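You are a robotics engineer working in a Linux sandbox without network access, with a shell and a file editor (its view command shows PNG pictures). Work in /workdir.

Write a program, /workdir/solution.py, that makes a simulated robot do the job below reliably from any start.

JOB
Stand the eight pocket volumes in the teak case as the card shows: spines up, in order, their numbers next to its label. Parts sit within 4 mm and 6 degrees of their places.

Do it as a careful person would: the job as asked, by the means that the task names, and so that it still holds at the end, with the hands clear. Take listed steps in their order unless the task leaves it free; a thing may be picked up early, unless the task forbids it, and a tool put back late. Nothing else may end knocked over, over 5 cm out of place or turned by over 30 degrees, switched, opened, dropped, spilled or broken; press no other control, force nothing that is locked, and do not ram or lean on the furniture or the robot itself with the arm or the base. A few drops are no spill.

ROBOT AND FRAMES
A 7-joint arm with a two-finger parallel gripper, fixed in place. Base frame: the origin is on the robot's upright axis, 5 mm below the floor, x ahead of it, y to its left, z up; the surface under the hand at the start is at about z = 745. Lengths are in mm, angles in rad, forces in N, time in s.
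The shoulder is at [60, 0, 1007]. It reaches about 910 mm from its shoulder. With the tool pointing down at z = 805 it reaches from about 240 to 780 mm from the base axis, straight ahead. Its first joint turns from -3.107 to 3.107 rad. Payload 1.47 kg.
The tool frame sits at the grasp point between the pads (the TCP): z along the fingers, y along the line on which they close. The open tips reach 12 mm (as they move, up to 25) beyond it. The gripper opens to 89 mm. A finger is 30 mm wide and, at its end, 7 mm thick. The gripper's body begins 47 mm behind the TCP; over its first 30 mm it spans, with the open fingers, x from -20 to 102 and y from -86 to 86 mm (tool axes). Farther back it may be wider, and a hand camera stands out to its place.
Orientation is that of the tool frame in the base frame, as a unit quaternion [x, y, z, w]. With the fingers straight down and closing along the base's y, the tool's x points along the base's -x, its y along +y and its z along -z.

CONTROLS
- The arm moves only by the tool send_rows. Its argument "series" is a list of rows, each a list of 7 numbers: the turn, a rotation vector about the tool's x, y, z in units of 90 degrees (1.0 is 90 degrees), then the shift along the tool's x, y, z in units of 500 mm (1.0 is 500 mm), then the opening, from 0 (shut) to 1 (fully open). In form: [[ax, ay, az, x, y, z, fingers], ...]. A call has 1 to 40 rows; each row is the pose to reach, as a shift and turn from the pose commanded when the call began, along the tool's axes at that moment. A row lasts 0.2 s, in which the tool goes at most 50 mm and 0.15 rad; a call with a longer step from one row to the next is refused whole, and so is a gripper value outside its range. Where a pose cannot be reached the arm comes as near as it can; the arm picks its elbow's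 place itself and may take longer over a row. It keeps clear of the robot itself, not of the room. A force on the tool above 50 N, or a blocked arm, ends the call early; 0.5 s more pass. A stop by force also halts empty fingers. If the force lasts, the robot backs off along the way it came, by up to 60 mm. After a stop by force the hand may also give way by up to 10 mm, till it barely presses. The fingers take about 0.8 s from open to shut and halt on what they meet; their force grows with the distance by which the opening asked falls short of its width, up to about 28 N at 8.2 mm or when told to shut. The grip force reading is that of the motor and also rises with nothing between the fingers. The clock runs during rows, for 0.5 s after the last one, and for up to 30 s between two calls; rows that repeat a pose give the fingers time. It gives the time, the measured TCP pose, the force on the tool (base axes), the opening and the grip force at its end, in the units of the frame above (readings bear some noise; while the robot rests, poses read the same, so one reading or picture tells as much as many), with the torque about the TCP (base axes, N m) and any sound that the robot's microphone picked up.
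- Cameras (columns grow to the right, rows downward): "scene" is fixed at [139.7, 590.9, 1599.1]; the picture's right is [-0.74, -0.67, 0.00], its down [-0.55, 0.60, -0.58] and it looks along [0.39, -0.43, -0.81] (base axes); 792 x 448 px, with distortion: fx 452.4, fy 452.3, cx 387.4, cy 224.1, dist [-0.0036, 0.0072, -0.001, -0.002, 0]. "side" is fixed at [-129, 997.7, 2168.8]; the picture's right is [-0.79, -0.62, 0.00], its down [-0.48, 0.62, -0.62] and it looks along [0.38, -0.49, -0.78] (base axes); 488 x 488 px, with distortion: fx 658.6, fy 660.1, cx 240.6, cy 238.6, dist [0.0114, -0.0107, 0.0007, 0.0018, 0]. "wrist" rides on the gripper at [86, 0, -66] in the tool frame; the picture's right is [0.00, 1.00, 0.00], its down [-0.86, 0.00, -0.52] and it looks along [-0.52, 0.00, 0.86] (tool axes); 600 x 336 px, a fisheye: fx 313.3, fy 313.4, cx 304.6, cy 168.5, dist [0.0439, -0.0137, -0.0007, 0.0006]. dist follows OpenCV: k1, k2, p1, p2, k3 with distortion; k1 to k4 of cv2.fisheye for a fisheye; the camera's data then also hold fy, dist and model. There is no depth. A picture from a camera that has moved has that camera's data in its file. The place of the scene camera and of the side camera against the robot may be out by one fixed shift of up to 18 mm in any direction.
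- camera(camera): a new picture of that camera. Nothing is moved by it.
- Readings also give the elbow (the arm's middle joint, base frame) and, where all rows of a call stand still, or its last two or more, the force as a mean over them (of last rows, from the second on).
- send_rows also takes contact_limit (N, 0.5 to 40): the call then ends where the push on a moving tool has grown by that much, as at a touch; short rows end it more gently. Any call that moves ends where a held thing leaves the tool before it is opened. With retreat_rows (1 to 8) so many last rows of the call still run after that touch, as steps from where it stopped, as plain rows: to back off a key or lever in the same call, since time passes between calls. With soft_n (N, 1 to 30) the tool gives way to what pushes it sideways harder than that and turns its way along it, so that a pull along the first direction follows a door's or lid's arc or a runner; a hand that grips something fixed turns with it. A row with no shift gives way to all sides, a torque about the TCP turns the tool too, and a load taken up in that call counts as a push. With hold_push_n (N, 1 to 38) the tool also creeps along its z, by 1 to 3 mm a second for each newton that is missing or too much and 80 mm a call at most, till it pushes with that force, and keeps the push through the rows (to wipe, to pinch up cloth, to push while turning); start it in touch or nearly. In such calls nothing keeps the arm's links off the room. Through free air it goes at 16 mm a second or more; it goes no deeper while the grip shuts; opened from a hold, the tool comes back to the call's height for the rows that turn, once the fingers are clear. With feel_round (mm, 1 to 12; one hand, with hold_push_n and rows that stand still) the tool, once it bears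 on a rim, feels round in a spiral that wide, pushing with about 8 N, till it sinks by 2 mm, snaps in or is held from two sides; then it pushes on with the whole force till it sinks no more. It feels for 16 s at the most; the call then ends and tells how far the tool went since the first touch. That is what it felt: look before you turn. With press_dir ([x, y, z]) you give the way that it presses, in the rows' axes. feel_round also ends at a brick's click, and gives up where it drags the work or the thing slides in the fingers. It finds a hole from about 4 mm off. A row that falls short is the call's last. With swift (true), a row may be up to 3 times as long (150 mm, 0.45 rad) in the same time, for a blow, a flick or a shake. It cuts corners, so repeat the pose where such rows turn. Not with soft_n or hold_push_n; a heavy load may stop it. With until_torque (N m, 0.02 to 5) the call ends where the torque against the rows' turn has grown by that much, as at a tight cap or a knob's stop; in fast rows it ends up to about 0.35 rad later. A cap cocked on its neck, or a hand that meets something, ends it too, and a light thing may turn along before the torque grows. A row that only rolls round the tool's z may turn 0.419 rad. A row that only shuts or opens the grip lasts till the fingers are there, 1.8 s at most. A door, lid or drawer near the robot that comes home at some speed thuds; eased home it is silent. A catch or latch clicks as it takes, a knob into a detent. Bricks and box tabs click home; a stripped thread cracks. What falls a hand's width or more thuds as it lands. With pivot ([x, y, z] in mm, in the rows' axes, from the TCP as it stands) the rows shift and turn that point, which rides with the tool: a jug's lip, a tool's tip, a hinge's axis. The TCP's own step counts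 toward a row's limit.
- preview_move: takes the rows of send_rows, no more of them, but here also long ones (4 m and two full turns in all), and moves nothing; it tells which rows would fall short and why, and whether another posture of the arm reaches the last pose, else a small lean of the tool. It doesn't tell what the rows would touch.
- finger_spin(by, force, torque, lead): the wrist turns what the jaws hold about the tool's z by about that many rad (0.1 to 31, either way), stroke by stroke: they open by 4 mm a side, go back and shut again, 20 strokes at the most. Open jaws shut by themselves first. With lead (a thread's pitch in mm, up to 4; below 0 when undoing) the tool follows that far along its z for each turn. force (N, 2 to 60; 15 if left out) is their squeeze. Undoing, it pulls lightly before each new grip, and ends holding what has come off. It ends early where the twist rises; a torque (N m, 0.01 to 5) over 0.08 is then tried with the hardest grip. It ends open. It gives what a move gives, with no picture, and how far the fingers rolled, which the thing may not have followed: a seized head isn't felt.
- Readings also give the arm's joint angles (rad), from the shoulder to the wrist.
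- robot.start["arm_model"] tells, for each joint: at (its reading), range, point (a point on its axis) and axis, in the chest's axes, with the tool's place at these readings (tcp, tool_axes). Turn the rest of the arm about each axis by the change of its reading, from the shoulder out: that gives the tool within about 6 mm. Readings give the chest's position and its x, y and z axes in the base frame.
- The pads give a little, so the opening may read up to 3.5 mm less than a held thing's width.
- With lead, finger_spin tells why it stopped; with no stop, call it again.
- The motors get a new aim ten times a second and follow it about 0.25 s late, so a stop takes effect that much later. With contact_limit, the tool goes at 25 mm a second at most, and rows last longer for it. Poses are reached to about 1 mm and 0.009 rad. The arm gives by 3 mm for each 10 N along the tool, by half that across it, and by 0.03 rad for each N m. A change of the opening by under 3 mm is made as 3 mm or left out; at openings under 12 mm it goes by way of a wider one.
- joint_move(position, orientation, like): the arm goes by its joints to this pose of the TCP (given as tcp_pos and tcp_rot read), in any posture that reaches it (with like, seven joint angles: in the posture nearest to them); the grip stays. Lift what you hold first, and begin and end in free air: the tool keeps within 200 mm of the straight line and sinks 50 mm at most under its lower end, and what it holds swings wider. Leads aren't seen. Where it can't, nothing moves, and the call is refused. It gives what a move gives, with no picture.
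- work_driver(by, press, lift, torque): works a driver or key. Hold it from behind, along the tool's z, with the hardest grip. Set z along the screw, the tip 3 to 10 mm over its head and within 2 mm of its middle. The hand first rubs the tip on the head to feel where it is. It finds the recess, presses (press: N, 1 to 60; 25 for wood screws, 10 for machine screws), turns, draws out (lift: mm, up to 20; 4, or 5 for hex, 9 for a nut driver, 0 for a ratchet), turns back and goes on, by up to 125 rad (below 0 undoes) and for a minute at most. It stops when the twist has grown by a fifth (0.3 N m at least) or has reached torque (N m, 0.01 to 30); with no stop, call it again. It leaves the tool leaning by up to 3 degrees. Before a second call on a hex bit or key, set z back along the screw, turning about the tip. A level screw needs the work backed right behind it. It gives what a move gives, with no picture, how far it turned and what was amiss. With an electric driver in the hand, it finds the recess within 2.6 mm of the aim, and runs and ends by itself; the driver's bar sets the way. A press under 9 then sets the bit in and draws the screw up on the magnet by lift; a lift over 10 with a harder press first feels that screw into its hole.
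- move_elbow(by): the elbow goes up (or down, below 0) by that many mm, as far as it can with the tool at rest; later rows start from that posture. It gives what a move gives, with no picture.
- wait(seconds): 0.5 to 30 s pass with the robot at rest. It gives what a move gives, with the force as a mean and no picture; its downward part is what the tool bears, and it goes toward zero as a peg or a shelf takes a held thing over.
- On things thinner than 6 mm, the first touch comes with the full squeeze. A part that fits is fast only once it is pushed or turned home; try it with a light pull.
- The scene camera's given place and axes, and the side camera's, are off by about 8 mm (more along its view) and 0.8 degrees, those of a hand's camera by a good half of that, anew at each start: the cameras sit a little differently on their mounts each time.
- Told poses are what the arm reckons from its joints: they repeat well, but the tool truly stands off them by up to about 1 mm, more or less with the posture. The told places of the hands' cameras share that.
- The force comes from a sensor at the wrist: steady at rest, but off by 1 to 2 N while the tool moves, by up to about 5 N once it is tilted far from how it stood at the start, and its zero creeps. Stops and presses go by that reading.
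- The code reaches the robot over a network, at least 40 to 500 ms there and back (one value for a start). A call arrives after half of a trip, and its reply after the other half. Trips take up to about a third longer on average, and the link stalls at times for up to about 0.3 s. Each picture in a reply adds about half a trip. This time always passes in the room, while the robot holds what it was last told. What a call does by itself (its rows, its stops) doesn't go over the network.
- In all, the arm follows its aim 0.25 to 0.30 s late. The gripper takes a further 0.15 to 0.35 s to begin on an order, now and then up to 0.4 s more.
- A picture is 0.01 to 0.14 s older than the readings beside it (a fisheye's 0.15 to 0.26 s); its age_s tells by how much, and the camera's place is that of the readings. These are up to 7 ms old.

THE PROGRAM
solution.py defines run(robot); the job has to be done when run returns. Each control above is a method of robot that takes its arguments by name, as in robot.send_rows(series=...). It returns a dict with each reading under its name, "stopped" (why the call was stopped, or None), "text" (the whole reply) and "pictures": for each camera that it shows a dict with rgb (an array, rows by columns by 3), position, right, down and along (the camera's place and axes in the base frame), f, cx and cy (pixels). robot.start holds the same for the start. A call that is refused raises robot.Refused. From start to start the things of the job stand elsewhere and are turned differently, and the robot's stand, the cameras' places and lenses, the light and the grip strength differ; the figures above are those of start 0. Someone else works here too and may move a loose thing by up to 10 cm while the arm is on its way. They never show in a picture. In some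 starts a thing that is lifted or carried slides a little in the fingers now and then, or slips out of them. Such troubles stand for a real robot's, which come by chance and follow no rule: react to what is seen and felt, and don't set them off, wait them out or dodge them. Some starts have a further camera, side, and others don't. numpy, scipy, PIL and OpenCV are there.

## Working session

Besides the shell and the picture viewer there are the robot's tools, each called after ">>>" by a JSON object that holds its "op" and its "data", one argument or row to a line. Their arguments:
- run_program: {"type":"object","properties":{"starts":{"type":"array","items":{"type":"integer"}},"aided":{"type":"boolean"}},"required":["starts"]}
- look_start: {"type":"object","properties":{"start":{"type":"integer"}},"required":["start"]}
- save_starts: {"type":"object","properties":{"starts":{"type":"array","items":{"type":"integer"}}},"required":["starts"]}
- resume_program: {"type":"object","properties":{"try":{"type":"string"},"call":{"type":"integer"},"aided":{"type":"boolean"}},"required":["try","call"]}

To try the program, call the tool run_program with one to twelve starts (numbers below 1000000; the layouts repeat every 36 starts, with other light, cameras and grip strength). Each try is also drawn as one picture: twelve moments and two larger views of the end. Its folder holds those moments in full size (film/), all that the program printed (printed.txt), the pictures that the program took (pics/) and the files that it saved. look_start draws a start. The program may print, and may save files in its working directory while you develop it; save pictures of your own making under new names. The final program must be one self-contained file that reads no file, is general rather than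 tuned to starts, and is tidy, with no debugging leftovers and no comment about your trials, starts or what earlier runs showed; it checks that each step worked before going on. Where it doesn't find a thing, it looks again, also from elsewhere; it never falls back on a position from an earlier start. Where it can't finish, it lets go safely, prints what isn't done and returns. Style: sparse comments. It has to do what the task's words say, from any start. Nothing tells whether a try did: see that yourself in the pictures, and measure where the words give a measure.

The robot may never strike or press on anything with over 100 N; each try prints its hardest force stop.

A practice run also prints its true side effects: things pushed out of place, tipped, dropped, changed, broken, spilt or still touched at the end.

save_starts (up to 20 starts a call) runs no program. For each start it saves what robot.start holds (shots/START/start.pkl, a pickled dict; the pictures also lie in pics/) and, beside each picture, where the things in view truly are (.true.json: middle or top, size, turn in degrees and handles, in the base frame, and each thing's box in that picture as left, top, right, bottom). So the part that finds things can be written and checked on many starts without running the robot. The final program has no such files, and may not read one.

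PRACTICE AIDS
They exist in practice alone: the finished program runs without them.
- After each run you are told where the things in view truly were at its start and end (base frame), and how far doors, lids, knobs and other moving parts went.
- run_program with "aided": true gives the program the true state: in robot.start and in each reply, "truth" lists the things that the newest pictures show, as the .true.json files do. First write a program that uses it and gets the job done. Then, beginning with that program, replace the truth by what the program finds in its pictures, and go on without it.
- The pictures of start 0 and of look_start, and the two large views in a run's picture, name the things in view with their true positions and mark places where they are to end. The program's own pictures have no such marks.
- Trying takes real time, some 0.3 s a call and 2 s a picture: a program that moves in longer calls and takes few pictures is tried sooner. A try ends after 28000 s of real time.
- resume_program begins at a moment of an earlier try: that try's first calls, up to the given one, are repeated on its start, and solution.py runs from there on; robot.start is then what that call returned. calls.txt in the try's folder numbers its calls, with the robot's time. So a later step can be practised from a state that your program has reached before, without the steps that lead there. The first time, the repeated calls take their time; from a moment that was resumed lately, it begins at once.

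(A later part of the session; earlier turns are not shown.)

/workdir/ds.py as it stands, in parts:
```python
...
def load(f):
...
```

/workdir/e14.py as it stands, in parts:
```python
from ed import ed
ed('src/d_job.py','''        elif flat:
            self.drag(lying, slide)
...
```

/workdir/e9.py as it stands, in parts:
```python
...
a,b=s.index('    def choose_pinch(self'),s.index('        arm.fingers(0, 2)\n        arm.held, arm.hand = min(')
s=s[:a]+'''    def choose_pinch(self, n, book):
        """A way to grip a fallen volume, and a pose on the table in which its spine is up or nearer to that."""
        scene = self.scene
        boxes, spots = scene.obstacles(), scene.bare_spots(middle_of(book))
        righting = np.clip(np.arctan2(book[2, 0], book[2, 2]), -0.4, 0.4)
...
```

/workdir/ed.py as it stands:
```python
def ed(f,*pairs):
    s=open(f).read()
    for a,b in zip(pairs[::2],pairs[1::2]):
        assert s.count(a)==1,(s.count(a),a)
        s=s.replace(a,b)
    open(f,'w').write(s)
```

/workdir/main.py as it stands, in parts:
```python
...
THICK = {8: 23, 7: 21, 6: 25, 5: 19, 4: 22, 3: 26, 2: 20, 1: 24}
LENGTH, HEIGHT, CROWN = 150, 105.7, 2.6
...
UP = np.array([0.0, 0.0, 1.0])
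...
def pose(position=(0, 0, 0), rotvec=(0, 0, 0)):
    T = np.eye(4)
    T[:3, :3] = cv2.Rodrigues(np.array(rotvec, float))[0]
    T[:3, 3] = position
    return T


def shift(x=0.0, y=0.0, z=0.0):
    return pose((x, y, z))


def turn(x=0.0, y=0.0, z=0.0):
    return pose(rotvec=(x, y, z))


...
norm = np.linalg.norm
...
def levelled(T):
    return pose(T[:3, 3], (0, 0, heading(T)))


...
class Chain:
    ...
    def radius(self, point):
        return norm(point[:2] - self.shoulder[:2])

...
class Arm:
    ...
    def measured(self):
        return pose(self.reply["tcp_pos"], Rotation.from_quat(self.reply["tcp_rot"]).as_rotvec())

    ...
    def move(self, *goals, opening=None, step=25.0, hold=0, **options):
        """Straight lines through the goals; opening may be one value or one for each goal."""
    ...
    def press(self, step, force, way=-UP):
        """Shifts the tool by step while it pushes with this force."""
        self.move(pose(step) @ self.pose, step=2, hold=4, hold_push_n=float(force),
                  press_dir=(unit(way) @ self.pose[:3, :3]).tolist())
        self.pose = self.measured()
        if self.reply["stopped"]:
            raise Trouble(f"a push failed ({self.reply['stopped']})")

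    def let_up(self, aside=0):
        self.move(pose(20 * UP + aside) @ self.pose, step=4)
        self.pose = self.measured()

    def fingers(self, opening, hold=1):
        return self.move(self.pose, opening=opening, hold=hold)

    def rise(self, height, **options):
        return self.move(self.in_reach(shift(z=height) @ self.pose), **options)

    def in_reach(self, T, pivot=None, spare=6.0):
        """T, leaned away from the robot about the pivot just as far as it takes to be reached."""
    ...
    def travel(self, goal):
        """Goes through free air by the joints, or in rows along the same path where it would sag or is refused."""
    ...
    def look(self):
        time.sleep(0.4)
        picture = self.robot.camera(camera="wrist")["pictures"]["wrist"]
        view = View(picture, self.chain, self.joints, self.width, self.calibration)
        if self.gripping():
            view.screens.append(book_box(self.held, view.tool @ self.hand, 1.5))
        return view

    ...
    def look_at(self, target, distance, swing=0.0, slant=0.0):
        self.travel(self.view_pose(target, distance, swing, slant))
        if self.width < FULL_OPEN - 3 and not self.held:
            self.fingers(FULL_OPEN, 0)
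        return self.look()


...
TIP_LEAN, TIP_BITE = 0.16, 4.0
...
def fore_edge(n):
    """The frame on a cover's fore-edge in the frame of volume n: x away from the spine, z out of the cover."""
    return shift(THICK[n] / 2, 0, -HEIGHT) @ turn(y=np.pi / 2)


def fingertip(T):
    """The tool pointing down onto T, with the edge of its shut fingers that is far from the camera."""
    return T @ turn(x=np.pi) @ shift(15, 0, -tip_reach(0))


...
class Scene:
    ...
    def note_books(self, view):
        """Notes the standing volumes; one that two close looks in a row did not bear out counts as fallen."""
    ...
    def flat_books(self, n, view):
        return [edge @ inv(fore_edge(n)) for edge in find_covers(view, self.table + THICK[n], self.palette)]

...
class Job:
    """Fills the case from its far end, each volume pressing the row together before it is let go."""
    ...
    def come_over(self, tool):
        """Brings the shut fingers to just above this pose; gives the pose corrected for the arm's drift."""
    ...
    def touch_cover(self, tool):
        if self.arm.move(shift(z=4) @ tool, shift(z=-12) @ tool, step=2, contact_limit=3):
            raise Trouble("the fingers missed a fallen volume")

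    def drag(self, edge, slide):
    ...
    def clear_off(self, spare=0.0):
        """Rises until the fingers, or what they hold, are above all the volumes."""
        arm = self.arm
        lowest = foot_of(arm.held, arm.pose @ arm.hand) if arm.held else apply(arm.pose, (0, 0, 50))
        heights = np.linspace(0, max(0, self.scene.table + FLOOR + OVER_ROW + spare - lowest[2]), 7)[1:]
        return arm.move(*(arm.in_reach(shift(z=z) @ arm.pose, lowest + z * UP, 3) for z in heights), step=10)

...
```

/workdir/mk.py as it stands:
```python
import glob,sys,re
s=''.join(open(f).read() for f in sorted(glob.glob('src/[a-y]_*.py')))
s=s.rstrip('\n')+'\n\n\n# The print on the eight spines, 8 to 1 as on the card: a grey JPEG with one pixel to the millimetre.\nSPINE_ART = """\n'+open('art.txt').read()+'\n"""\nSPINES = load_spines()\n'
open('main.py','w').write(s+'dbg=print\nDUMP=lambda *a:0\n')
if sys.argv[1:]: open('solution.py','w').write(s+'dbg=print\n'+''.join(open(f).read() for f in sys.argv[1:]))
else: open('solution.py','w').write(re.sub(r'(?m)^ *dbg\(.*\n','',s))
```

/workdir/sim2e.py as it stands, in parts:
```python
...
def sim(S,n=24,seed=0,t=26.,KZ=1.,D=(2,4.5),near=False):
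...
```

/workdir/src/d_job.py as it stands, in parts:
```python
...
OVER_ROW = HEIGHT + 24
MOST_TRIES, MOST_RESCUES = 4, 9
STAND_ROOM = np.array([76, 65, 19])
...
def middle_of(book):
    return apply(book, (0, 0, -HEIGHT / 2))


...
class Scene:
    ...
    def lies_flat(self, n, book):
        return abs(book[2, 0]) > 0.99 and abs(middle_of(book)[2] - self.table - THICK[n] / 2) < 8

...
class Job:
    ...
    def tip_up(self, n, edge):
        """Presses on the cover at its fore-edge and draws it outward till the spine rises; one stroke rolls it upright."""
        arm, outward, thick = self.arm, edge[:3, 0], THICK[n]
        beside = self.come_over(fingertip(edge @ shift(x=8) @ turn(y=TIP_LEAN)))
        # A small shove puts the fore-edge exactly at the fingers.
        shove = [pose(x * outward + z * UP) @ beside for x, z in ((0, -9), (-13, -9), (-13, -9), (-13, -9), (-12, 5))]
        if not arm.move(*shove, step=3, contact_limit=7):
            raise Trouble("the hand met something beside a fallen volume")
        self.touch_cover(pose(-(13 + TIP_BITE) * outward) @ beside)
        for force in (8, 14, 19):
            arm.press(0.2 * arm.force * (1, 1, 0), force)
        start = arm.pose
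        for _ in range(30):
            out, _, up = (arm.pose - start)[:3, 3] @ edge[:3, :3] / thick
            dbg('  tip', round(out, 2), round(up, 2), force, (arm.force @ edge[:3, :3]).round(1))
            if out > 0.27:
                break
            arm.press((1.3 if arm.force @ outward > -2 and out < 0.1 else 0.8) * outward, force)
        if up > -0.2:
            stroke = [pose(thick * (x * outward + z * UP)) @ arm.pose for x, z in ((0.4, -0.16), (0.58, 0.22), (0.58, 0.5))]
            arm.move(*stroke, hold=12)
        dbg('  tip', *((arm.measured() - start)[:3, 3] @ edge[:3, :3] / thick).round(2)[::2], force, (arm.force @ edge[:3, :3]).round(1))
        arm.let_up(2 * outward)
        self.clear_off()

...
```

```bash
cd /workdir && cat > s5.py <<'EOF'
import re,glob,collections,numpy as np
W=collections.defaultdict(list)
for f in glob.glob('runs/04[12]_*/out.txt'):
    last=0
    for l in open(f):
        m=re.match(r'#\d+ join .*F\[(.*?)\].* g([\d.]+)/',l)
        if m:
            fz=float(m[1].split(',')[2]); g=float(m[2])
            if 15<g<28: W[round(g)].append(fz-last)
            else: last=fz
print({k:(round(np.median(v),2),len(v)) for k,v in sorted(W.items())})
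EOF
python3 s5.py; cat > s6.py <<'EOF'
from sim2e import *
import sys
np.set_printoptions(suppress=True,precision=2,linewidth=150)
for t,kz in eval(sys.argv[1]):
    r=np.random.default_rng(1)
    mu=np.array([19,9,-4,3,6,6.]); sd=np.array([5,5,5,8,8,3.])
    def mk(X):
        th=np.clip(X[:,0],12,24)
        return np.c_[th,19+0*th,X[:,1:5],0*th,np.clip(X[:,5],0,10),.2+0*th]
    X=mu+sd*r.normal(size=(400,6))
    for it in range(5):
        S=mk(X); p,h,w=sim(S,40,it,t,kz); sc=p-np.maximum(h-100,0)/400-np.maximum(w-4.5,0)/20
        top=np.argsort(-sc)[:30]
        best=mk(X[top]).mean(0).round(1),p[top].mean().round(2),h[top].mean().round(),w[top].mean().round(1)
        X=r.multivariate_normal(X[top].mean(0),np.cov(X[top].T)*1.3,300)
    print(t,kz,*best,flush=True)
EOF
(timeout 570 python3 s6.py "[(26,1),(26,1.25),(26,1.5),(22,1.25)]" > /tmp/a.txt & timeout 570 python3 s6.py "[(19,1),(19,1.25),(19,1.5),(22,1.5)]" > /tmp/b.txt; wait); cat /tmp/a.txt /tmp/b.txt
```

```text
{19: (np.float64(-2.2), 8), 20: (np.float64(-2.4), 11), 21: (np.float64(-2.4), 7), 22: (np.float64(-2.4), 11), 23: (np.float64(-2.5), 7), 24: (np.float64(-2.8), 9), 25: (np.float64(-3.0), 7), 26: (np.float64(-3.1), 14)}
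26 1 [23.1 19.   9.1 -1.8  7.4  2.3  0.   5.8  0.2] 0.98 100.0 5.0
26 1.25 [21.8 19.  10.8 -3.1  5.3  0.7  0.   5.   0.2] 0.98 81.0 4.8
26 1.5 [23.3 19.  10.1 -3.2  6.4 -2.2  0.   6.9  0.2] 0.98 59.0 4.7
22 1.25 [20.4 19.  10.2 -5.4  4.4  8.7  0.   6.6  0.2] 0.95 110.0 5.4
19 1 [18.  19.   9.7 -5.2  2.1 14.   0.   4.4  0.2] 0.88 147.0 5.6
19 1.25 [19.3 19.   9.6 -5.4  1.8 10.7  0.   6.3  0.2] 0.87 127.0 5.4
19 1.5 [18.4 19.   9.5 -5.4  2.   7.7  0.   5.4  0.2] 0.9 116.0 5.4
22 1.5 [20.2 19.  10.4 -5.6  4.6  5.3  0.   5.3  0.2] 0.97 97.0 5.4
```

```bash
cd /workdir && cat rp.py | head -30; for d in 042_start4 042_start12 040_start1 042_start6 041_start11; do echo $d $(grep -B1 -A1 '^fallen' runs/$d/out.txt | grep -v '^fallen\|^--' | cut -d' ' -f1 | tr '\n' ' '); done
```

```text
import sys,pickle,glob,types,io,contextlib,re,time,numpy as np
class End(BaseException): pass
class Replay:
    class Refused(Exception): pass
    def __init__(s,log,upto): s.log=log; s.start=log[0][2]; s.n=0; s.upto=upto
    def __getattr__(s,name):
        def call(**kw):
            if s.n>=s.upto: raise End
            s.n+=1; nm,_,o=s.log[s.n]; assert nm==name,(s.n,nm,name)
            if o is None: raise s.Refused('x')
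            return o
        return call
def state(d):
    log=pickle.load(open(d+'/log.pkl','rb'))
    n,c=map(int,re.findall(r'DROP (\d).*call (\d+)',open(d+'/out.txt').read())[-1])
    M=types.ModuleType('m'); exec(open(d+'/solution.py').read(),M.__dict__); M.time=types.SimpleNamespace(sleep=lambda t:0)
    job=M.Job(Replay(log,c))
    with contextlib.redirect_stdout(io.StringIO()):
        try: job.work()
        except End: pass
    s=job.scene
    pickle.dump(dict(n=n,call=c,cal=job.arm.calibration,books=s.books,row=s.row,homes=s.homes,case=s.case,table=s.table,at=job.arm.pose),open(d+'/drop.pkl','wb'))
for d in sys.argv[1:]: state(d)
042_start4 block bare block bare #203 drag #226 drag #249 #250 #291 #292 #332 #333 block bare #395 #396 #437 #438
042_start12 block bare #138 drag #179 drag #205 #206 #244 #245 #282 #283 #320 #321 #357 #358 #393 #394
040_start1 block bare block bare #218 drag #244 #245 #286 #287 block bare
042_start6 block bare block bare block bare block bare #247 drag #270 #271 #311 #312 #352 #353 #394 #395 #435 #436 #476 #477 block bare
041_start11 #93 drag #116 drag #142 #143
```

```bash
cd /workdir && cat > exp_tip.py <<'EOF'

def tip_exp(self, n, edge, P):
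    thr, x1, z1, x2, z2, bite = P
    arm, outward, thick = self.arm, edge[:3, 0], THICK[n]
    back = max(0, (edge[:3, 3] - self.home) @ outward)
    beside = self.come_over(fingertip(edge @ shift(x=8) @ turn(y=TIP_LEAN)))
    b = -13 - back
    arm.move(*[pose(x * outward + z * UP) @ beside for x, z in ((0, -9), (b, -9), (b, -9), (b, -9), (b + 1, 5))], step=3, contact_limit=7)
    self.touch_cover(pose((b - bite) * outward) @ beside)
    for force in (10, 19):
        arm.press(0.3 * arm.force * (1, 1, 0), force)
    start = arm.pose
    for _ in range(30):
        out, _, up = (arm.pose - start)[:3, 3] @ edge[:3, :3] / thick
        if out > thr:
            break
        fo = arm.force @ outward
        arm.press((min(4, 1.3 + (fo + 2) / 3) if fo > -2 and out < 0.1 else 0.8) * outward, force)
    fo = arm.force @ outward
    p0 = arm.pose
    stroke = [pose(x * outward + z * UP) @ arm.pose for x, z in ((x1, z1), (x2, z2), (x2, z2 + 6))]
    arm.move(*stroke, hold=12)
    end = (arm.measured() - stroke[-1])[:3, 3] @ edge[:3, :3]
    hit = arm.reply['stopped']
    arm.let_up(2 * outward)
    arm.rise(120)
    return round(out, 2), round(up, 3), round(fo, 1), round(end[0], 1), round(end[2], 1), int(bool(hit))

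def _run(robot):
    import glob, re, types
    d, call, count, gen = EXP
    d = '/workdir/runs/' + d
    f = max((f for f in glob.glob(d + '/state*.pkl') if int(re.findall(r'\d+', f)[-1]) <= call), key=lambda f: int(re.findall(r'\d+', f)[-1]))
    S = _pk.load(open(f, 'rb'))
    now = robot.start
    robot.start = _pk.load(open(d + '/log.pkl', 'rb'))[0][2]
    job = Job(robot); s = job.scene; arm = job.arm
    arm.reply = now; arm.pose = arm.measured(); arm.opening = arm.width; arm.calibration = S['cal']
    for k in 'books row slots case table lost_at palette'.split(): setattr(s, k, S[k])
    n, rng = S['n'], np.random.default_rng(int(time.time()))
    eye = arm.pose; job.home = None; last = None
    for k in range(count * 2):
        if k: arm.travel(eye)
        arm.fingers(89, 0)
        view = arm.look()
        flat = s.flat_books(n, view)
        s.books.pop(n, None)
        if not flat: s.note_books(view)
        edge = flat[0] @ fore_edge(n) if flat else None
        if last:
            print('RES', THICK[n], 1 if n in s.books else 0 if flat and edge[:3, 0] @ out > 0 else -1, *last, flush=True); last = None; count -= 1
        if count <= 0: break
        if flat:
            if job.home is None: job.home, out = edge[:3, 3], edge[:3, 0]
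            if edge[:3, 0] @ out < 0: break
            P = np.round(gen(rng), 2)
            try: last = (*P, *tip_exp(job, n, edge, P))
            except Trouble as e:
                print('TROUBLE', e); job.clear_off()
        elif n in s.books:
            T = levelled(s.books[n]); T = T @ turn(z=np.pi * (T[:3, 0] @ out < 0))
            tool = job.come_over(arm.in_reach(fingertip(T @ shift(THICK[n] / 2 + 12, 0, -15)), T[:3, 3], 45))
            arm.move(tool, pose(-50 * T[:3, 0]) @ tool, step=8, hold=3)
            arm.rise(60)
        else:
            print('LOST'); break
EOF
cat > exp_cfg.py <<'EOF'
def gen(r):
    x1 = r.uniform(7, 15)
    return r.choice([0.15, 0.22, 0.27]), x1, r.uniform(-10, -2), x1 + r.uniform(0, 8), r.uniform(-6, 5), r.uniform(3.5, 5.5)
EXP = ('042_start4', 249, 30, gen)
EOF
python3 mk.py dbg.py exp_tip.py exp_cfg.py
```

```text
(no output)
```

>>> {"op": "resume_program", "data": {
  "try": "042_start4",
  "call": 248,
  "aided": true
}}

```text
start 4: the program ran to its end; ended at 777 s after 47 calls; force stops 1, the hardest at 80 N; side effects: none; picture: runs/043_start4/film.png
truly, at the start (base frame, mm): teak book case middle [464.0, 65.0, 771.0], turned 11.0 degrees; pocket volume middle [407.0, 490.0, 783.0], turned 116.0 degrees; pocket volume middle [494.0, 377.0, 793.0], turned 93.0 degrees; pocket volume middle [497.0, 323.0, 793.0], turned -87.0 degrees; pocket volume middle [499.0, 269.0, 793.0], turned -87.0 degrees; pocket volume middle [401.0, -97.0, 793.0], turned -81.0 degrees; pocket volume middle [410.0, -150.0, 793.0], turned 99.0 degrees; pocket volume middle [419.0, -203.0, 793.0], turned -81.0 degrees; pocket volume middle [428.0, -256.0, 793.0], turned -81.0 degrees; sorting stand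 middle [415.0, -176.0, 750.0], turned -81.0 degrees; picture card middle [786.0, 30.0, 864.0], turned -87.0 degrees
truly, at the end (base frame, mm): teak book case middle [464.0, 66.0, 771.0], turned 12.0 degrees; pocket volume middle [498.0, 73.0, 795.0], turned 12.0 degrees; pocket volume middle [494.0, 377.0, 793.0], turned 93.0 degrees; pocket volume middle [542.0, 82.0, 795.0], turned 12.0 degrees; pocket volume middle [499.0, 269.0, 793.0], turned -87.0 degrees; pocket volume middle [401.0, -97.0, 793.0], turned -81.0 degrees; pocket volume middle [520.0, 79.0, 795.0], turned 12.0 degrees; pocket volume middle [419.0, -203.0, 793.0], turned -81.0 degrees; pocket volume middle [567.0, -285.0, 783.0], turned -5.0 degrees; sorting stand middle [415.0, -176.0, 750.0], turned -81.0 degrees; thumb nut middle [607.0, -480.0, 738.0], turned -93.0 degrees; thumb nut middle [603.0, -550.0, 738.0], turned -93.0 degrees; new cover middle [426.0, -486.0, 737.0], turned -96.0 degrees; picture card middle [786.0, 30.0, 864.0], turned -87.0 degrees
```

```bash
cd /workdir && grep -h -A6 'CRASH' runs/043*/out.txt; grep -h 'RES\|TROUBLE\|LOST' runs/043*/out.txt | cut -c1-80 | sort -k3,3
```

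```text
LOST
RES 22 -1 0.22 11.95 -9.78 16.31 -2.62 3.8 0.25 -0.036 -4.2 6.3 -19.8 1
RES 22 0 0.27 13.49 -4.46 20.63 1.45 3.54 0.33 -0.045 -2.9 8.2 -14.3 0
```

```bash
cd /workdir && python3 - <<'EOF'
from ed import ed
ed('exp_tip.py',"if not flat: s.note_books(view)","if not flat: s.note_books(arm.look_at(np.r_[job.home[:2], s.table + HEIGHT], 300))")
EOF
cat > exp_cfg.py <<'EOF'
def gen(r):
    x1 = r.uniform(7, 15)
    return r.choice([0.15, 0.22, 0.27]), x1, r.uniform(-7, -2.5), x1 + r.uniform(0, 8), r.uniform(0, 7), r.uniform(3.5, 6)
EXP = ('042_start4', 249, 36, gen)
EOF
python3 mk.py dbg.py exp_tip.py exp_cfg.py
```

```text
(no output)
```

>>> {"op": "resume_program", "data": {
  "try": "042_start4",
  "call": 248,
  "aided": true
}}

```text
start 4: the program ran to its end; ended at 1874 s after 506 calls; force stops 6, the hardest at 66 N; side effects: none; picture: runs/044_start4/film.png
truly, at the start (base frame, mm): teak book case middle [464.0, 65.0, 771.0], turned 11.0 degrees; pocket volume middle [407.0, 490.0, 783.0], turned 116.0 degrees; pocket volume middle [494.0, 377.0, 793.0], turned 93.0 degrees; pocket volume middle [497.0, 323.0, 793.0], turned -87.0 degrees; pocket volume middle [499.0, 269.0, 793.0], turned -87.0 degrees; pocket volume middle [401.0, -97.0, 793.0], turned -81.0 degrees; pocket volume middle [410.0, -150.0, 793.0], turned 99.0 degrees; pocket volume middle [419.0, -203.0, 793.0], turned -81.0 degrees; pocket volume middle [428.0, -256.0, 793.0], turned -81.0 degrees; sorting stand middle [415.0, -176.0, 750.0], turned -81.0 degrees; picture card middle [786.0, 30.0, 864.0], turned -87.0 degrees
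truly, at the end (base frame, mm): teak book case middle [464.0, 66.0, 771.0], turned 12.0 degrees; pocket volume middle [498.0, 73.0, 795.0], turned 12.0 degrees; pocket volume middle [494.0, 377.0, 793.0], turned 93.0 degrees; pocket volume middle [542.0, 82.0, 795.0], turned 12.0 degrees; pocket volume middle [499.0, 269.0, 793.0], turned -87.0 degrees; pocket volume middle [401.0, -97.0, 793.0], turned -81.0 degrees; pocket volume middle [520.0, 79.0, 795.0], turned 12.0 degrees; pocket volume middle [419.0, -203.0, 793.0], turned -81.0 degrees; pocket volume middle [742.0, -323.0, 742.0], turned 166.0 degrees; sorting stand middle [415.0, -176.0, 750.0], turned -81.0 degrees; thumb nut middle [607.0, -480.0, 738.0], turned -93.0 degrees; new cover middle [426.0, -486.0, 737.0], turned -96.0 degrees; thumb nut middle [603.0, -550.0, 738.0], turned -93.0 degrees; picture card middle [786.0, 30.0, 864.0], turned -87.0 degrees
```

```bash
cd /workdir && grep -h -A6 'CRASH' runs/044*/out.txt; grep -h 'RES\|TROUBLE\|LOST' runs/044*/out.txt | cut -c1-80 | sort -k3,3 -k9,9n
```

```text
LOST
RES 22 0 0.15 10.97 -5.93 12.94 6.55 3.58 0.18 -0.023 -3.4 8.9 -17.4 0
RES 22 0 0.15 9.12 -6.22 14.33 3.78 3.61 0.2 -0.036 -2.8 7.5 -15.9 0
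RES 22 0 0.15 12.45 -5.57 16.21 3.4 3.74 0.16 -0.027 -4.4 8.2 -17.3 0
RES 22 0 0.22 14.73 -5.39 16.52 2.76 3.96 0.22 -0.023 -4.0 6.0 -25.3 1
RES 22 0 0.27 12.48 -3.17 17.34 6.85 4.23 0.29 -0.027 -4.0 3.2 -29.4 1
RES 22 0 0.27 7.36 -3.53 9.49 3.88 4.34 0.29 -0.045 -4.0 9.2 -15.8 0
RES 22 0 0.22 8.52 -2.72 14.28 4.02 5.11 0.22 -0.032 -4.3 8.9 -15.8 0
RES 22 0 0.22 7.73 -3.03 13.64 2.96 5.12 0.23 -0.027 -4.5 8.9 -16.6 0
RES 22 0 0.22 10.18 -5.21 17.22 6.71 5.24 0.24 -0.041 -2.8 7.7 -16.4 0
RES 22 0 0.27 10.21 -6.68 17.33 0.49 5.54 0.32 -0.023 -3.9 4.6 -23.3 1
RES 22 0 0.22 13.84 -4.2 14.97 2.38 5.57 0.23 -0.032 -4.8 9.1 -25.1 1
RES 22 0 0.15 7.64 -6.98 12.68 2.35 5.71 0.22 -0.027 -2.8 11.0 -25.2 1
RES 22 0 0.27 9.33 -6.3 14.3 4.93 5.77 0.29 -0.05 -5.3 9.9 -17.1 0
RES 22 0 0.27 7.91 -5.5 11.8 1.58 5.86 0.27 -0.045 -5.3 9.4 -15.5 0
RES 22 0 0.22 10.82 -2.75 18.78 5.85 5.88 0.22 -0.032 -4.0 8.1 -16.7 0
RES 22 0 0.22 11.91 -4.82 17.27 0.72 5.89 0.24 -0.036 -4.8 9.1 -16.4 0
RES 22 1 0.27 8.63 -5.3 9.98 1.66 3.57 0.28 -0.045 -3.5 9.2 -17.9 0
RES 22 1 0.15 14.31 -5.59 15.89 3.85 3.72 0.15 -0.023 -3.3 7.1 -26.7 1
RES 22 1 0.15 10.9 -2.81 13.01 2.82 3.77 0.17 -0.014 -3.2 8.8 -16.6 0
RES 22 1 0.15 7.43 -4.76 10.14 2.4 4.25 0.17 -0.045 -5.2 9.6 -18.0 0
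RES 22 1 0.15 7.99 -3.04 9.77 2.04 5.49 0.22 -0.032 -2.6 7.8 -18.1 0
```

```bash
cd /workdir && python3 - <<'EOF'
from ed import ed
ed('exp_tip.py',"pose(-50 * T[:3, 0]) @ tool, step=8","pose(-38 * T[:3, 0]) @ tool, step=5",
"            P = np.round","""            if (job.home - edge[:3, 3]) @ out > 25:
                job.drag(edge, job.home - edge[:3, 3]); continue
            P = np.round""","range(count * 2)","range(count * 4)")
EOF
cat > exp_cfg.py <<'EOF'
def gen(r):
    x1 = r.uniform(4, 10)
    return r.choice([0.15, 0.22, 0.27]), x1, r.uniform(-6, -1), x1 + r.uniform(-5, 2), r.uniform(-2, 4), r.uniform(3.5, 5.5)
EXP = ('042_start4', 249, 30, gen)
EOF
python3 mk.py dbg.py exp_tip.py exp_cfg.py
```

```text
(no output)
```

>>> {"op": "resume_program", "data": {
  "try": "042_start4",
  "call": 248,
  "aided": true
}}

```text
start 4: the program ran to its end; ended at 2876 s after 913 calls; force stops 5, the hardest at 59 N; side effects: none; picture: runs/045_start4/film.png
truly, at the start (base frame, mm): teak book case middle [464.0, 65.0, 771.0], turned 11.0 degrees; pocket volume middle [407.0, 490.0, 783.0], turned 116.0 degrees; pocket volume middle [494.0, 377.0, 793.0], turned 93.0 degrees; pocket volume middle [497.0, 323.0, 793.0], turned -87.0 degrees; pocket volume middle [499.0, 269.0, 793.0], turned -87.0 degrees; pocket volume middle [401.0, -97.0, 793.0], turned -81.0 degrees; pocket volume middle [410.0, -150.0, 793.0], turned 99.0 degrees; pocket volume middle [419.0, -203.0, 793.0], turned -81.0 degrees; pocket volume middle [428.0, -256.0, 793.0], turned -81.0 degrees; sorting stand middle [415.0, -176.0, 750.0], turned -81.0 degrees; picture card middle [786.0, 30.0, 864.0], turned -87.0 degrees
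truly, at the end (base frame, mm): teak book case middle [464.0, 66.0, 771.0], turned 12.0 degrees; pocket volume middle [498.0, 73.0, 795.0], turned 12.0 degrees; pocket volume middle [494.0, 377.0, 793.0], turned 93.0 degrees; pocket volume middle [542.0, 82.0, 795.0], turned 12.0 degrees; pocket volume middle [499.0, 269.0, 793.0], turned -87.0 degrees; pocket volume middle [401.0, -97.0, 793.0], turned -81.0 degrees; pocket volume middle [520.0, 79.0, 795.0], turned 12.0 degrees; pocket volume middle [419.0, -203.0, 793.0], turned -81.0 degrees; pocket volume middle [573.0, -283.0, 783.0], turned -10.0 degrees; sorting stand middle [415.0, -176.0, 750.0], turned -81.0 degrees; thumb nut middle [607.0, -480.0, 738.0], turned -93.0 degrees; new cover middle [426.0, -486.0, 737.0], turned -96.0 degrees; thumb nut middle [603.0, -550.0, 738.0], turned -93.0 degrees; picture card middle [786.0, 30.0, 864.0], turned -87.0 degrees
```

```bash
cd /workdir && grep -h -A6 'CRASH' runs/045*/out.txt; grep -h 'RES\|TROUBLE\|LOST' runs/045*/out.txt | cut -c1-80 | sort -k3,3 -k7,7n
```

```text
RES 22 0 0.22 5.0 -5.84 0.29 -0.01 4.78 0.28 -0.045 -3.8 8.9 -15.3 0
RES 22 0 0.27 4.7 -5.33 1.01 2.73 4.96 0.27 -0.045 -5.1 9.5 -15.2 0
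RES 22 0 0.27 5.94 -1.24 1.5 -0.97 4.49 0.34 -0.041 -3.1 8.1 -15.3 0
RES 22 0 0.22 4.79 -5.1 2.2 0.36 4.31 0.22 -0.032 -4.3 8.7 -15.2 0
RES 22 0 0.27 5.46 -5.72 2.54 1.06 5.22 0.27 -0.036 -5.2 8.6 -15.8 0
RES 22 0 0.27 6.08 -5.73 3.1 1.94 3.52 0.28 -0.041 -4.0 8.9 -15.3 0
RES 22 0 0.22 8.25 -2.34 3.93 2.26 5.12 0.23 -0.023 -3.7 7.6 -15.4 0
RES 22 0 0.15 4.1 -3.07 4.66 2.08 3.55 0.16 -0.023 -3.4 8.0 -15.5 0
RES 22 0 0.27 4.22 -5.38 4.7 0.49 4.28 0.3 -0.055 -3.8 7.8 -15.4 0
RES 22 0 0.27 4.55 -1.38 5.07 1.07 3.57 0.27 -0.041 -4.3 8.5 -16.1 0
RES 22 0 0.15 5.81 -1.73 5.12 0.51 4.61 0.15 -0.036 -5.5 9.4 -16.1 0
RES 22 0 0.22 4.34 -2.35 5.64 2.48 4.35 0.25 -0.05 -3.7 8.2 -14.8 0
RES 22 0 0.27 8.23 -5.42 6.86 2.52 4.99 0.73 -0.805 6.7 -0.8 -8.3 0
RES 22 0 0.22 5.05 -2.14 6.97 2.37 3.98 0.28 -0.041 -3.4 7.8 -15.5 0
RES 22 0 0.15 5.3 -4.73 7.1 3.44 5.32 0.21 -0.036 -3.8 8.6 -16.2 0
RES 22 0 0.27 9.97 -5.88 8.34 3.99 4.13 0.37 -0.055 -2.2 7.7 -15.0 0
RES 22 0 0.27 7.49 -5.31 9.35 1.12 3.78 0.29 -0.032 -4.2 7.9 -15.2 0
RES 22 0 0.15 9.04 -1.45 10.49 0.26 4.36 0.17 -0.032 -4.3 8.4 -14.4 0
RES 22 1 0.27 6.78 -1.85 2.93 -0.91 4.36 0.34 -0.045 -2.8 8.3 -15.2 0
RES 22 1 0.27 8.54 -2.48 4.28 -1.48 5.08 0.36 -0.027 -3.8 12.9 -21.2 1
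RES 22 1 0.22 9.68 -5.6 4.96 -1.88 3.54 0.27 -0.032 -4.1 13.7 -20.4 1
RES 22 1 0.27 9.49 -4.31 5.24 -1.36 5.4 0.29 -0.041 -4.8 12.6 -21.0 1
RES 22 1 0.22 9.45 -3.0 5.32 1.66 4.98 0.25 -0.023 -4.9 8.9 -16.2 0
RES 22 1 0.15 8.83 -1.34 6.68 -0.59 3.71 0.2 -0.023 -3.1 10.6 -22.0 1
RES 22 1 0.27 8.91 -4.45 7.0 2.21 4.35 0.32 -0.032 -3.7 8.1 -15.1 0
RES 22 1 0.15 9.75 -1.2 7.8 0.39 5.5 0.28 -0.045 -3.3 7.7 -15.0 0
RES 22 1 0.27 9.58 -1.77 8.16 -1.8 4.86 0.28 -0.041 -4.7 8.9 -14.7 0
RES 22 1 0.15 8.53 -4.14 8.35 -0.26 3.82 0.22 -0.045 -3.4 8.8 -15.1 0
RES 22 1 0.27 7.2 -1.04 8.36 -1.0 4.12 0.28 -0.032 -4.4 8.9 -14.8 0
RES 22 1 0.22 8.28 -3.4 9.85 -0.16 4.57 0.24 -0.023 -4.8 9.2 -16.1 0
TROUBLE a push failed (stopped in row 4: the force on the tool passed its limit 
```

```bash
cd /workdir && python3 - <<'EOF'
from ed import ed
ed('exp_tip.py',"    d, call, count, gen = EXP\n","""    d, call = min(EXP, key=lambda e: norm(np.array(_pk.load(open(f'/workdir/runs/{e[0]}/log.pkl', 'rb'))[e[1] - 1][2]['tcp_pos']) - robot.start['tcp_pos'])); count = COUNT
""","gen(rng)","gen(rng, THICK[n], job.chain.radius(job.home))")
EOF
cat > exp_cfg.py <<'EOF'
def gen(r, t, rad):
    x1 = 4.5 + 0.2 * t + r.uniform(-1.2, 1.2)
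    return 0.22, x1, r.uniform(-4, -1.5), x1 + r.uniform(-2.5, 1.5), rad / 42 + 7.5 - t + r.uniform(-1, 3), r.uniform(3.8, 5)
EXP = [('042_start4', 249), ('042_start12', 205), ('040_start1', 244), ('042_start6', 270), ('041_start11', 142)]
COUNT = 14
EOF
python3 mk.py dbg.py exp_tip.py exp_cfg.py
```

```text
(no output)
```

>>> {"op": "resume_program", "data": {
  "try": "042_start12",
  "call": 204,
  "aided": true
}}

```text
start 12: the program ran to its end; ended at 1142 s after 299 calls; force stops 1, the hardest at 50 N; side effects: none; picture: runs/046_start12/film.png
truly, at the start (base frame, mm): teak book case middle [356.0, 568.0, 778.0], turned 42.0 degrees; pocket volume middle [76.0, 722.0, 800.0], turned -51.0 degrees; pocket volume middle [110.0, 680.0, 800.0], turned 129.0 degrees; pocket volume middle [143.0, 638.0, 800.0], turned -51.0 degrees; pocket volume middle [177.0, 595.0, 800.0], turned -51.0 degrees; pocket volume middle [456.0, 365.0, 800.0], turned -63.0 degrees; pocket volume middle [481.0, 317.0, 800.0], turned 117.0 degrees; pocket volume middle [505.0, 269.0, 800.0], turned -63.0 degrees; pocket volume middle [529.0, 220.0, 800.0], turned -63.0 degrees; sorting stand middle [493.0, 293.0, 757.0], turned -63.0 degrees
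truly, at the end (base frame, mm): teak book case middle [356.0, 568.0, 778.0], turned 42.0 degrees; pocket volume middle [381.0, 592.0, 802.0], turned 42.0 degrees; pocket volume middle [110.0, 680.0, 800.0], turned 129.0 degrees; pocket volume middle [414.0, 622.0, 802.0], turned 42.0 degrees; pocket volume middle [177.0, 595.0, 800.0], turned -51.0 degrees; pocket volume middle [654.0, 471.0, 748.0], turned 124.0 degrees; pocket volume middle [398.0, 608.0, 802.0], turned 42.0 degrees; pocket volume middle [505.0, 268.0, 800.0], turned -63.0 degrees; pocket volume middle [363.0, 575.0, 802.0], turned 42.0 degrees; sorting stand middle [493.0, 292.0, 757.0], turned -63.0 degrees; picture card middle [483.0, 811.0, 871.0], turned -44.0 degrees
```

>>> {"op": "resume_program", "data": {
  "try": "040_start1",
  "call": 243,
  "aided": true
}}

```text
start 1: the program ran to its end; ended at 1049 s after 134 calls; force stops 2, the hardest at 50 N; side effects: none; picture: runs/047_start1/film.png
truly, at the start (base frame, mm): teak book case middle [403.0, 50.0, 780.0], turned -9.0 degrees; pocket volume middle [570.0, 372.0, 802.0], turned -125.0 degrees; pocket volume middle [540.0, 328.0, 802.0], turned 55.0 degrees; pocket volume middle [509.0, 284.0, 802.0], turned -125.0 degrees; pocket volume middle [478.0, 239.0, 802.0], turned -125.0 degrees; pocket volume middle [551.0, -116.0, 802.0], turned -78.0 degrees; pocket volume middle [562.0, -169.0, 802.0], turned 102.0 degrees; pocket volume middle [574.0, -221.0, 802.0], turned -78.0 degrees; pocket volume middle [585.0, -274.0, 802.0], turned -78.0 degrees; sorting stand middle [568.0, -195.0, 759.0], turned -78.0 degrees; picture card middle [811.0, 4.0, 873.0], turned -84.0 degrees; sorting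 stand middle [524.0, 306.0, 759.0], turned -125.0 degrees
truly, at the end (base frame, mm): teak book case middle [404.0, 51.0, 780.0], turned -9.0 degrees; pocket volume middle [438.0, 45.0, 804.0], turned -9.0 degrees; pocket volume middle [543.0, 329.0, 802.0], turned 52.0 degrees; pocket volume middle [482.0, 38.0, 804.0], turned -9.0 degrees; pocket volume middle [407.0, 400.0, 758.0], turned 143.0 degrees; pocket volume middle [394.0, 52.0, 804.0], turned -9.0 degrees; pocket volume middle [460.0, 40.0, 804.0], turned -9.0 degrees; pocket volume middle [574.0, -221.0, 802.0], turned -78.0 degrees; pocket volume middle [414.0, 49.0, 804.0], turned -9.0 degrees; sorting stand middle [527.0, 308.0, 759.0], turned -126.0 degrees
```

>>> {"op": "resume_program", "data": {
  "try": "041_start11",
  "call": 141,
  "aided": true
}}

```text
start 11: the program ran to its end; ended at 1394 s after 421 calls; force stops 4, the hardest at 58 N; side effects: none; picture: runs/048_start11/film.png
truly, at the start (base frame, mm): teak book case middle [313.0, 411.0, 781.0], turned 63.0 degrees; pocket volume middle [30.0, 749.0, 754.0], turned 143.0 degrees; pocket volume middle [135.0, 618.0, 802.0], turned 128.0 degrees; pocket volume middle [168.0, 575.0, 802.0], turned -52.0 degrees; pocket volume middle [201.0, 532.0, 802.0], turned -52.0 degrees; pocket volume middle [486.0, 295.0, 802.0], turned -60.0 degrees; pocket volume middle [513.0, 248.0, 802.0], turned 120.0 degrees; pocket volume middle [540.0, 202.0, 802.0], turned -60.0 degrees; pocket volume middle [566.0, 155.0, 802.0], turned -60.0 degrees; sorting stand middle [152.0, 596.0, 760.0], turned -52.0 degrees
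truly, at the end (base frame, mm): teak book case middle [313.0, 411.0, 781.0], turned 63.0 degrees; pocket volume middle [10.0, 826.0, 754.0], turned 101.0 degrees; pocket volume middle [135.0, 618.0, 802.0], turned 128.0 degrees; pocket volume middle [349.0, 481.0, 804.0], turned 63.0 degrees; pocket volume middle [201.0, 532.0, 802.0], turned -52.0 degrees; pocket volume middle [486.0, 295.0, 802.0], turned -60.0 degrees; pocket volume middle [340.0, 461.0, 804.0], turned 63.0 degrees; pocket volume middle [540.0, 202.0, 802.0], turned -60.0 degrees; pocket volume middle [566.0, 155.0, 802.0], turned -60.0 degrees; blue guide board middle [-60.0, 989.0, 794.0], turned -45.0 degrees; sorting stand middle [152.0, 596.0, 760.0], turned -52.0 degrees; green guide board middle [-38.0, 1010.0, 794.0], turned -45.0 degrees; white guide board middle [-17.0, 1031.0, 794.0], turned -45.0 degrees; slotted stand middle [-95.0, 1066.0, 752.0], turned -45.0 degrees; brass drawer rod middle [-325.0, 950.0, 763.0], turned -45.0 degrees; rod cradle middle [-311.0, 936.0, 754.0], turned -45.0 degrees
```

```bash
cd /workdir && for r in 046 047 048; do grep -h -A6 'CRASH' runs/$r*/out.txt; grep -h 'RES\|TROUBLE\|LOST' runs/$r*/out.txt | cut -c1-80 | sort -k3,3 -k8,8n | uniq -c | head -20; done
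```

```text
      1 RES 19 0 0.22 8.54 -2.81 6.18 4.03 3.93 0.29 -0.037 -3.2 8.4 -23.4 1
      1 RES 19 0 0.22 7.88 -3.94 7.12 4.93 4.42 0.65 0.005 2.2 -2.4 -10.7 0
      1 RES 19 0 0.22 8.13 -3.25 7.78 5.58 4.44 0.24 -0.026 -3.6 5.5 -15.5 0
      1 RES 19 0 0.22 9.2 -3.14 7.17 5.58 4.4 0.28 -0.005 -4.7 3.9 -18.2 0
      1 RES 19 0 0.22 9.32 -3.7 7.58 5.61 3.99 0.23 -0.026 -3.6 4.7 -15.9 0
      1 RES 19 0 0.22 8.25 -1.55 6.17 5.69 3.9 0.28 -0.032 -4.1 3.6 -18.3 0
      1 RES 19 0 0.22 8.66 -1.71 6.73 6.04 4.17 0.39 -0.011 0.5 -1.6 -12.0 0
      1 RES 19 0 0.22 8.37 -2.19 9.1 6.12 4.85 0.29 -0.042 -2.9 5.7 -15.7 0
      1 RES 19 0 0.22 8.82 -2.68 6.91 6.22 4.78 0.26 -0.005 0.4 -2.8 -12.4 0
      1 RES 19 0 0.22 9.31 -1.91 8.68 6.25 4.1 0.29 -0.005 1.4 -1.3 -12.5 0
      1 RES 19 0 0.22 7.11 -2.5 7.35 6.4 3.89 0.22 -0.011 -5.4 4.2 -17.9 0
      1 RES 19 0 0.22 7.31 -3.85 7.79 6.65 3.82 0.26 -0.016 -5.4 4.6 -17.9 0
      1 RES 19 0 0.22 9.37 -3.12 7.28 7.7 4.29 0.23 -0.021 -5.3 4.5 -18.0 0
      1 RES 19 0 0.22 7.32 -2.91 5.51 7.76 4.5 0.26 -0.026 -3.3 2.9 -17.5 0
      1 LOST
      1 RES 25 1 0.22 9.32 -3.22 9.81 -7.71 4.36 0.24 -0.04 -4.4 11.7 -18.3 1
      1 RES 25 1 0.22 10.35 -3.83 11.17 -6.66 4.89 0.3 -0.048 -4.1 11.6 -19.2 1
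      1 RES 25 1 0.22 9.72 -3.27 7.82 -6.19 4.4 0.36 -0.084 2.7 4.1 -11.5 0
      1 RES 25 1 0.22 9.16 -1.7 8.16 -5.64 4.25 0.26 -0.04 -3.9 9.4 -14.1 0
      1 RES 26 0 0.22 9.37 -1.77 10.68 -1.25 4.52 0.24 -0.035 -2.6 4.7 -21.4 0
      1 RES 26 0 0.22 9.46 -3.44 9.79 -0.97 4.15 0.23 -0.027 -4.9 9.2 -25.4 1
      1 RES 26 0 0.22 8.61 -1.87 7.94 0.5 4.8 0.23 -0.042 -4.0 9.1 -20.8 0
      1 RES 26 0 0.22 10.02 -2.95 8.92 0.83 3.82 0.24 -0.031 -4.8 9.1 -21.5 0
      1 RES 26 0 0.22 10.33 -1.53 10.76 0.92 4.31 0.22 -0.038 -4.0 9.3 -21.7 0
      1 RES 26 0 0.22 9.23 -3.2 9.69 1.18 4.71 0.23 -0.027 -4.9 8.6 -22.1 0
      1 RES 26 0 0.22 10.53 -2.93 9.68 1.61 4.14 0.22 -0.019 -4.9 9.1 -21.9 0
      1 RES 26 0 0.22 9.35 -1.65 9.51 1.87 4.55 0.22 -0.031 -4.1 8.8 -21.3 0
      1 RES 26 0 0.22 9.23 -1.76 7.54 1.92 4.6 0.23 -0.035 -4.8 8.6 -21.9 0
      1 RES 26 1 0.22 9.87 -1.77 11.08 -1.58 4.11 0.26 -0.046 -4.6 9.3 -25.5 1
      1 RES 26 1 0.22 10.76 -3.47 10.72 -1.27 4.94 0.29 -0.031 -4.6 10.2 -25.4 1
      1 RES 26 1 0.22 10.82 -2.78 11.97 0.48 4.83 0.26 -0.035 -3.4 8.3 -21.7 0
      1 RES 26 1 0.22 10.61 -3.75 11.71 0.75 3.87 0.22 -0.031 -3.9 10.7 -27.5 1
      1 RES 26 1 0.22 10.52 -3.54 11.93 1.86 4.89 0.24 -0.035 -5.5 9.3 -22.0 0
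```

```bash
cd /workdir && cat > exp_cfg.py <<'EOF'
def gen(r, t, rad):
    x1 = r.uniform(8, 14) if t < 20 else r.uniform(8, 11)
    return r.choice([0.12, 0.22]), x1, r.uniform(-5, -1.5), x1 + r.uniform(-2, 3), rad / 42 + 7.5 - t + r.uniform(-3, 1), r.uniform(2.8, 4.3)
EXP = [('042_start4', 249), ('042_start12', 205), ('040_start1', 244), ('042_start6', 270), ('041_start11', 142)]
COUNT = 14
EOF
python3 mk.py dbg.py exp_tip.py exp_cfg.py
```

```text
(no output)
```

>>> {"op": "resume_program", "data": {
  "try": "042_start12",
  "call": 204,
  "aided": true
}}

```text
start 12: the program ran to its end; ended at 1144 s after 302 calls; force stops 0; side effects: none; picture: runs/049_start12/film.png
truly, at the start (base frame, mm): teak book case middle [356.0, 568.0, 778.0], turned 42.0 degrees; pocket volume middle [76.0, 722.0, 800.0], turned -51.0 degrees; pocket volume middle [110.0, 680.0, 800.0], turned 129.0 degrees; pocket volume middle [143.0, 638.0, 800.0], turned -51.0 degrees; pocket volume middle [177.0, 595.0, 800.0], turned -51.0 degrees; pocket volume middle [456.0, 365.0, 800.0], turned -63.0 degrees; pocket volume middle [481.0, 317.0, 800.0], turned 117.0 degrees; pocket volume middle [505.0, 269.0, 800.0], turned -63.0 degrees; pocket volume middle [529.0, 220.0, 800.0], turned -63.0 degrees; sorting stand middle [493.0, 293.0, 757.0], turned -63.0 degrees
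truly, at the end (base frame, mm): teak book case middle [356.0, 568.0, 778.0], turned 42.0 degrees; pocket volume middle [381.0, 592.0, 802.0], turned 42.0 degrees; pocket volume middle [110.0, 680.0, 800.0], turned 129.0 degrees; pocket volume middle [414.0, 622.0, 802.0], turned 42.0 degrees; pocket volume middle [177.0, 595.0, 800.0], turned -51.0 degrees; pocket volume middle [685.0, 402.0, 748.0], turned 176.0 degrees; pocket volume middle [398.0, 608.0, 802.0], turned 42.0 degrees; pocket volume middle [505.0, 268.0, 800.0], turned -63.0 degrees; pocket volume middle [363.0, 575.0, 802.0], turned 42.0 degrees; sorting stand middle [493.0, 292.0, 757.0], turned -63.0 degrees; picture card middle [483.0, 811.0, 871.0], turned -44.0 degrees
```

>>> {"op": "resume_program", "data": {
  "try": "042_start6",
  "call": 269,
  "aided": true
}}

```text
start 6: the program ran to its end; ended at 697 s after 2 calls; force stops 0; side effects: none; picture: runs/050_start6/film.png
truly, at the start (base frame, mm): teak book case middle [330.0, 566.0, 785.0], turned 140.0 degrees; pocket volume middle [-7.0, 574.0, 796.0], turned 149.0 degrees; pocket volume middle [110.0, 717.0, 806.0], turned 131.0 degrees; pocket volume middle [145.0, 676.0, 806.0], turned -49.0 degrees; pocket volume middle [180.0, 635.0, 806.0], turned -49.0 degrees; pocket volume middle [381.0, 377.0, 806.0], turned -31.0 degrees; pocket volume middle [428.0, 349.0, 806.0], turned 149.0 degrees; pocket volume middle [474.0, 322.0, 806.0], turned -31.0 degrees; pocket volume middle [520.0, 294.0, 806.0], turned -31.0 degrees; sorting stand middle [127.0, 696.0, 764.0], turned -49.0 degrees
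truly, at the end (base frame, mm): teak book case middle [330.0, 566.0, 785.0], turned 141.0 degrees; pocket volume middle [303.0, 587.0, 808.0], turned 141.0 degrees; pocket volume middle [110.0, 719.0, 806.0], turned 130.0 degrees; pocket volume middle [268.0, 616.0, 808.0], turned 141.0 degrees; pocket volume middle [179.0, 636.0, 806.0], turned -50.0 degrees; pocket volume middle [381.0, 377.0, 806.0], turned -31.0 degrees; pocket volume middle [286.0, 603.0, 808.0], turned 141.0 degrees; pocket volume middle [474.0, 322.0, 806.0], turned -31.0 degrees; pocket volume middle [527.0, 332.0, 834.0], turned -18.0 degrees; sorting stand middle [451.0, 336.0, 764.0], turned -31.0 degrees; thumb nut middle [830.0, 314.0, 751.0], turned -36.0 degrees; picture card middle [534.0, 683.0, 877.0], turned -37.0 degrees; new cover middle [738.0, 159.0, 751.0], turned -39.0 degrees; thumb nut middle [887.0, 273.0, 751.0], turned -36.0 degrees
```

```bash
cd /workdir && for r in 049 050; do grep -h -A6 'CRASH' runs/$r*/out.txt; grep -h 'RES\|TROUBLE\|LOST' runs/$r*/out.txt | cut -c1-80 | sort -k3,3 -k8,8n | uniq | head -20; done
```

```text
RES 19 0 0.22 10.17 -4.25 9.36 2.51 3.57 0.39 0.005 0.3 -1.1 -8.5 0
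RES 19 0 0.22 8.83 -2.96 11.72 2.53 4.13 0.31 -0.011 -3.7 2.4 -8.4 0
RES 19 0 0.22 12.37 -3.18 12.27 2.66 3.99 0.25 -0.026 -3.3 4.5 -15.7 0
RES 19 0 0.12 9.7 -2.55 7.95 3.1 3.33 0.2 0.0 -4.1 4.7 -9.0 0
RES 19 0 0.12 8.67 -1.76 8.85 3.6 3.33 0.19 -0.021 -3.7 2.3 -18.3 0
RES 19 0 0.22 9.97 -1.72 12.5 3.76 3.06 0.23 -0.037 -2.8 4.9 -15.2 0
RES 19 0 0.12 13.22 -1.81 11.95 4.07 4.08 0.7 0.011 3.0 -1.5 -10.0 0
RES 19 0 0.22 12.91 -2.69 12.01 4.38 3.77 0.25 -0.032 -3.4 4.5 -15.7 0
RES 19 0 0.22 13.02 -3.46 11.25 4.43 4.21 0.28 -0.011 -3.1 2.0 -18.1 0
RES 19 0 0.22 9.52 -1.53 9.35 4.51 2.96 0.37 0.0 0.7 -2.9 -10.9 0
RES 19 0 0.22 8.11 -4.5 8.16 5.13 4.22 0.25 -0.016 -5.2 5.0 -18.3 0
RES 19 0 0.12 11.47 -4.73 10.18 5.15 3.99 0.13 0.0 -3.7 1.5 -11.1 0
RES 19 0 0.12 8.25 -4.57 6.7 5.35 3.95 0.33 -0.047 -2.1 3.9 -15.6 0
RES 19 0 0.22 11.0 -2.21 12.03 5.4 3.3 0.26 -0.016 -6.3 6.0 -11.2 0
CRASH Traceback (most recent call last):
  File "solution.py", line 1734, in run
    _run(spy)
    ~~~~^^^^^
  File "solution.py", line 1793, in _run
    if not flat: s.note_books(arm.look_at(np.r_[job.home[:2], s.table + HEIGHT], 300))
                                                ~~~~~~~~^^^^
```

```bash
cd /workdir && cat > e15.py <<'EOF'
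from ed import ed
ed('src/d_job.py','''            stroke = [pose(thick * (x * outward + z * UP)) @ arm.pose for x, z in ((0.4, -0.16), (0.58, 0.22), (0.58, 0.5))]
            arm.move(*stroke, hold=12)
''','''            # A stretched arm springs further down by itself, so its stroke ends higher and further out.
            stretch = np.interp(self.chain.radius(edge[:3, 3]), (580, 730), (0, 1))
            reach, rise = thick * (0.41 + 0.16 * stretch), 21.5 + 9 * stretch - thick
            stroke = ((0.41 * thick, -0.15 * thick), (reach, rise), (reach, rise + 7))
            arm.move(*(pose(x * outward + z * UP) @ arm.pose for x, z in stroke), hold=12)
''','''abs(book[2, 0]) > 0.99 and abs(middle_of(book)[2] - self.table - THICK[n] / 2) < 8''',
'''abs(book[2, 0]) > 0.95 and middle_of(book)[2] < self.table + THICK[n] / 2 + 9''',
'MOST_RESCUES = 4, 9','MOST_RESCUES = 4, 11')
EOF
python3 e15.py && python3 mk.py && python3 - <<'EOF'
import ast,re
src=open('solution.py').read(); t=ast.parse(src)
names=set(re.findall(r'def (\w+)',src))|{n.id for a in t.body if isinstance(a,ast.Assign) for n in ast.walk(a.targets[0]) if isinstance(n,ast.Name)}
print('unused',[n for n in names if len(re.findall(r'\b'+n+r'\b',src))<2])
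print('attrs',[a for a in set(re.findall(r'self\.(\w+)',src)) if len(re.findall(r'\.'+a+r'\b|def '+a,src))<2])
for f in ast.walk(t):
    if isinstance(f,ast.FunctionDef):
        st={n.id for n in ast.walk(f) if isinstance(n,ast.Name) and isinstance(n.ctx,ast.Store)}|{a.arg for a in f.args.args}
        ld={n.id for n in ast.walk(f) if isinstance(n,ast.Name) and isinstance(n.ctx,ast.Load)}
        if st-ld-{'_','self'}: print(f.name,st-ld-{'_','self'})
L=src.split('\n'); print(len(L),[i+1 for i,l in enumerate(L) if len(l)>124], 'dbg' in src[:src.index('SPINE_ART = ')], re.findall(r'#.*',src))
EOF
```

```text
unused ['run']
attrs []
1686 [1177, 1268] False ['# A small shove puts the fore-edge exactly at the fingers.', '# A stretched arm springs further down by itself, so its stroke ends higher and further out.', '# The print on the eight spines, 8 to 1 as on the card: a grey JPEG with one pixel to the millimetre.']
```

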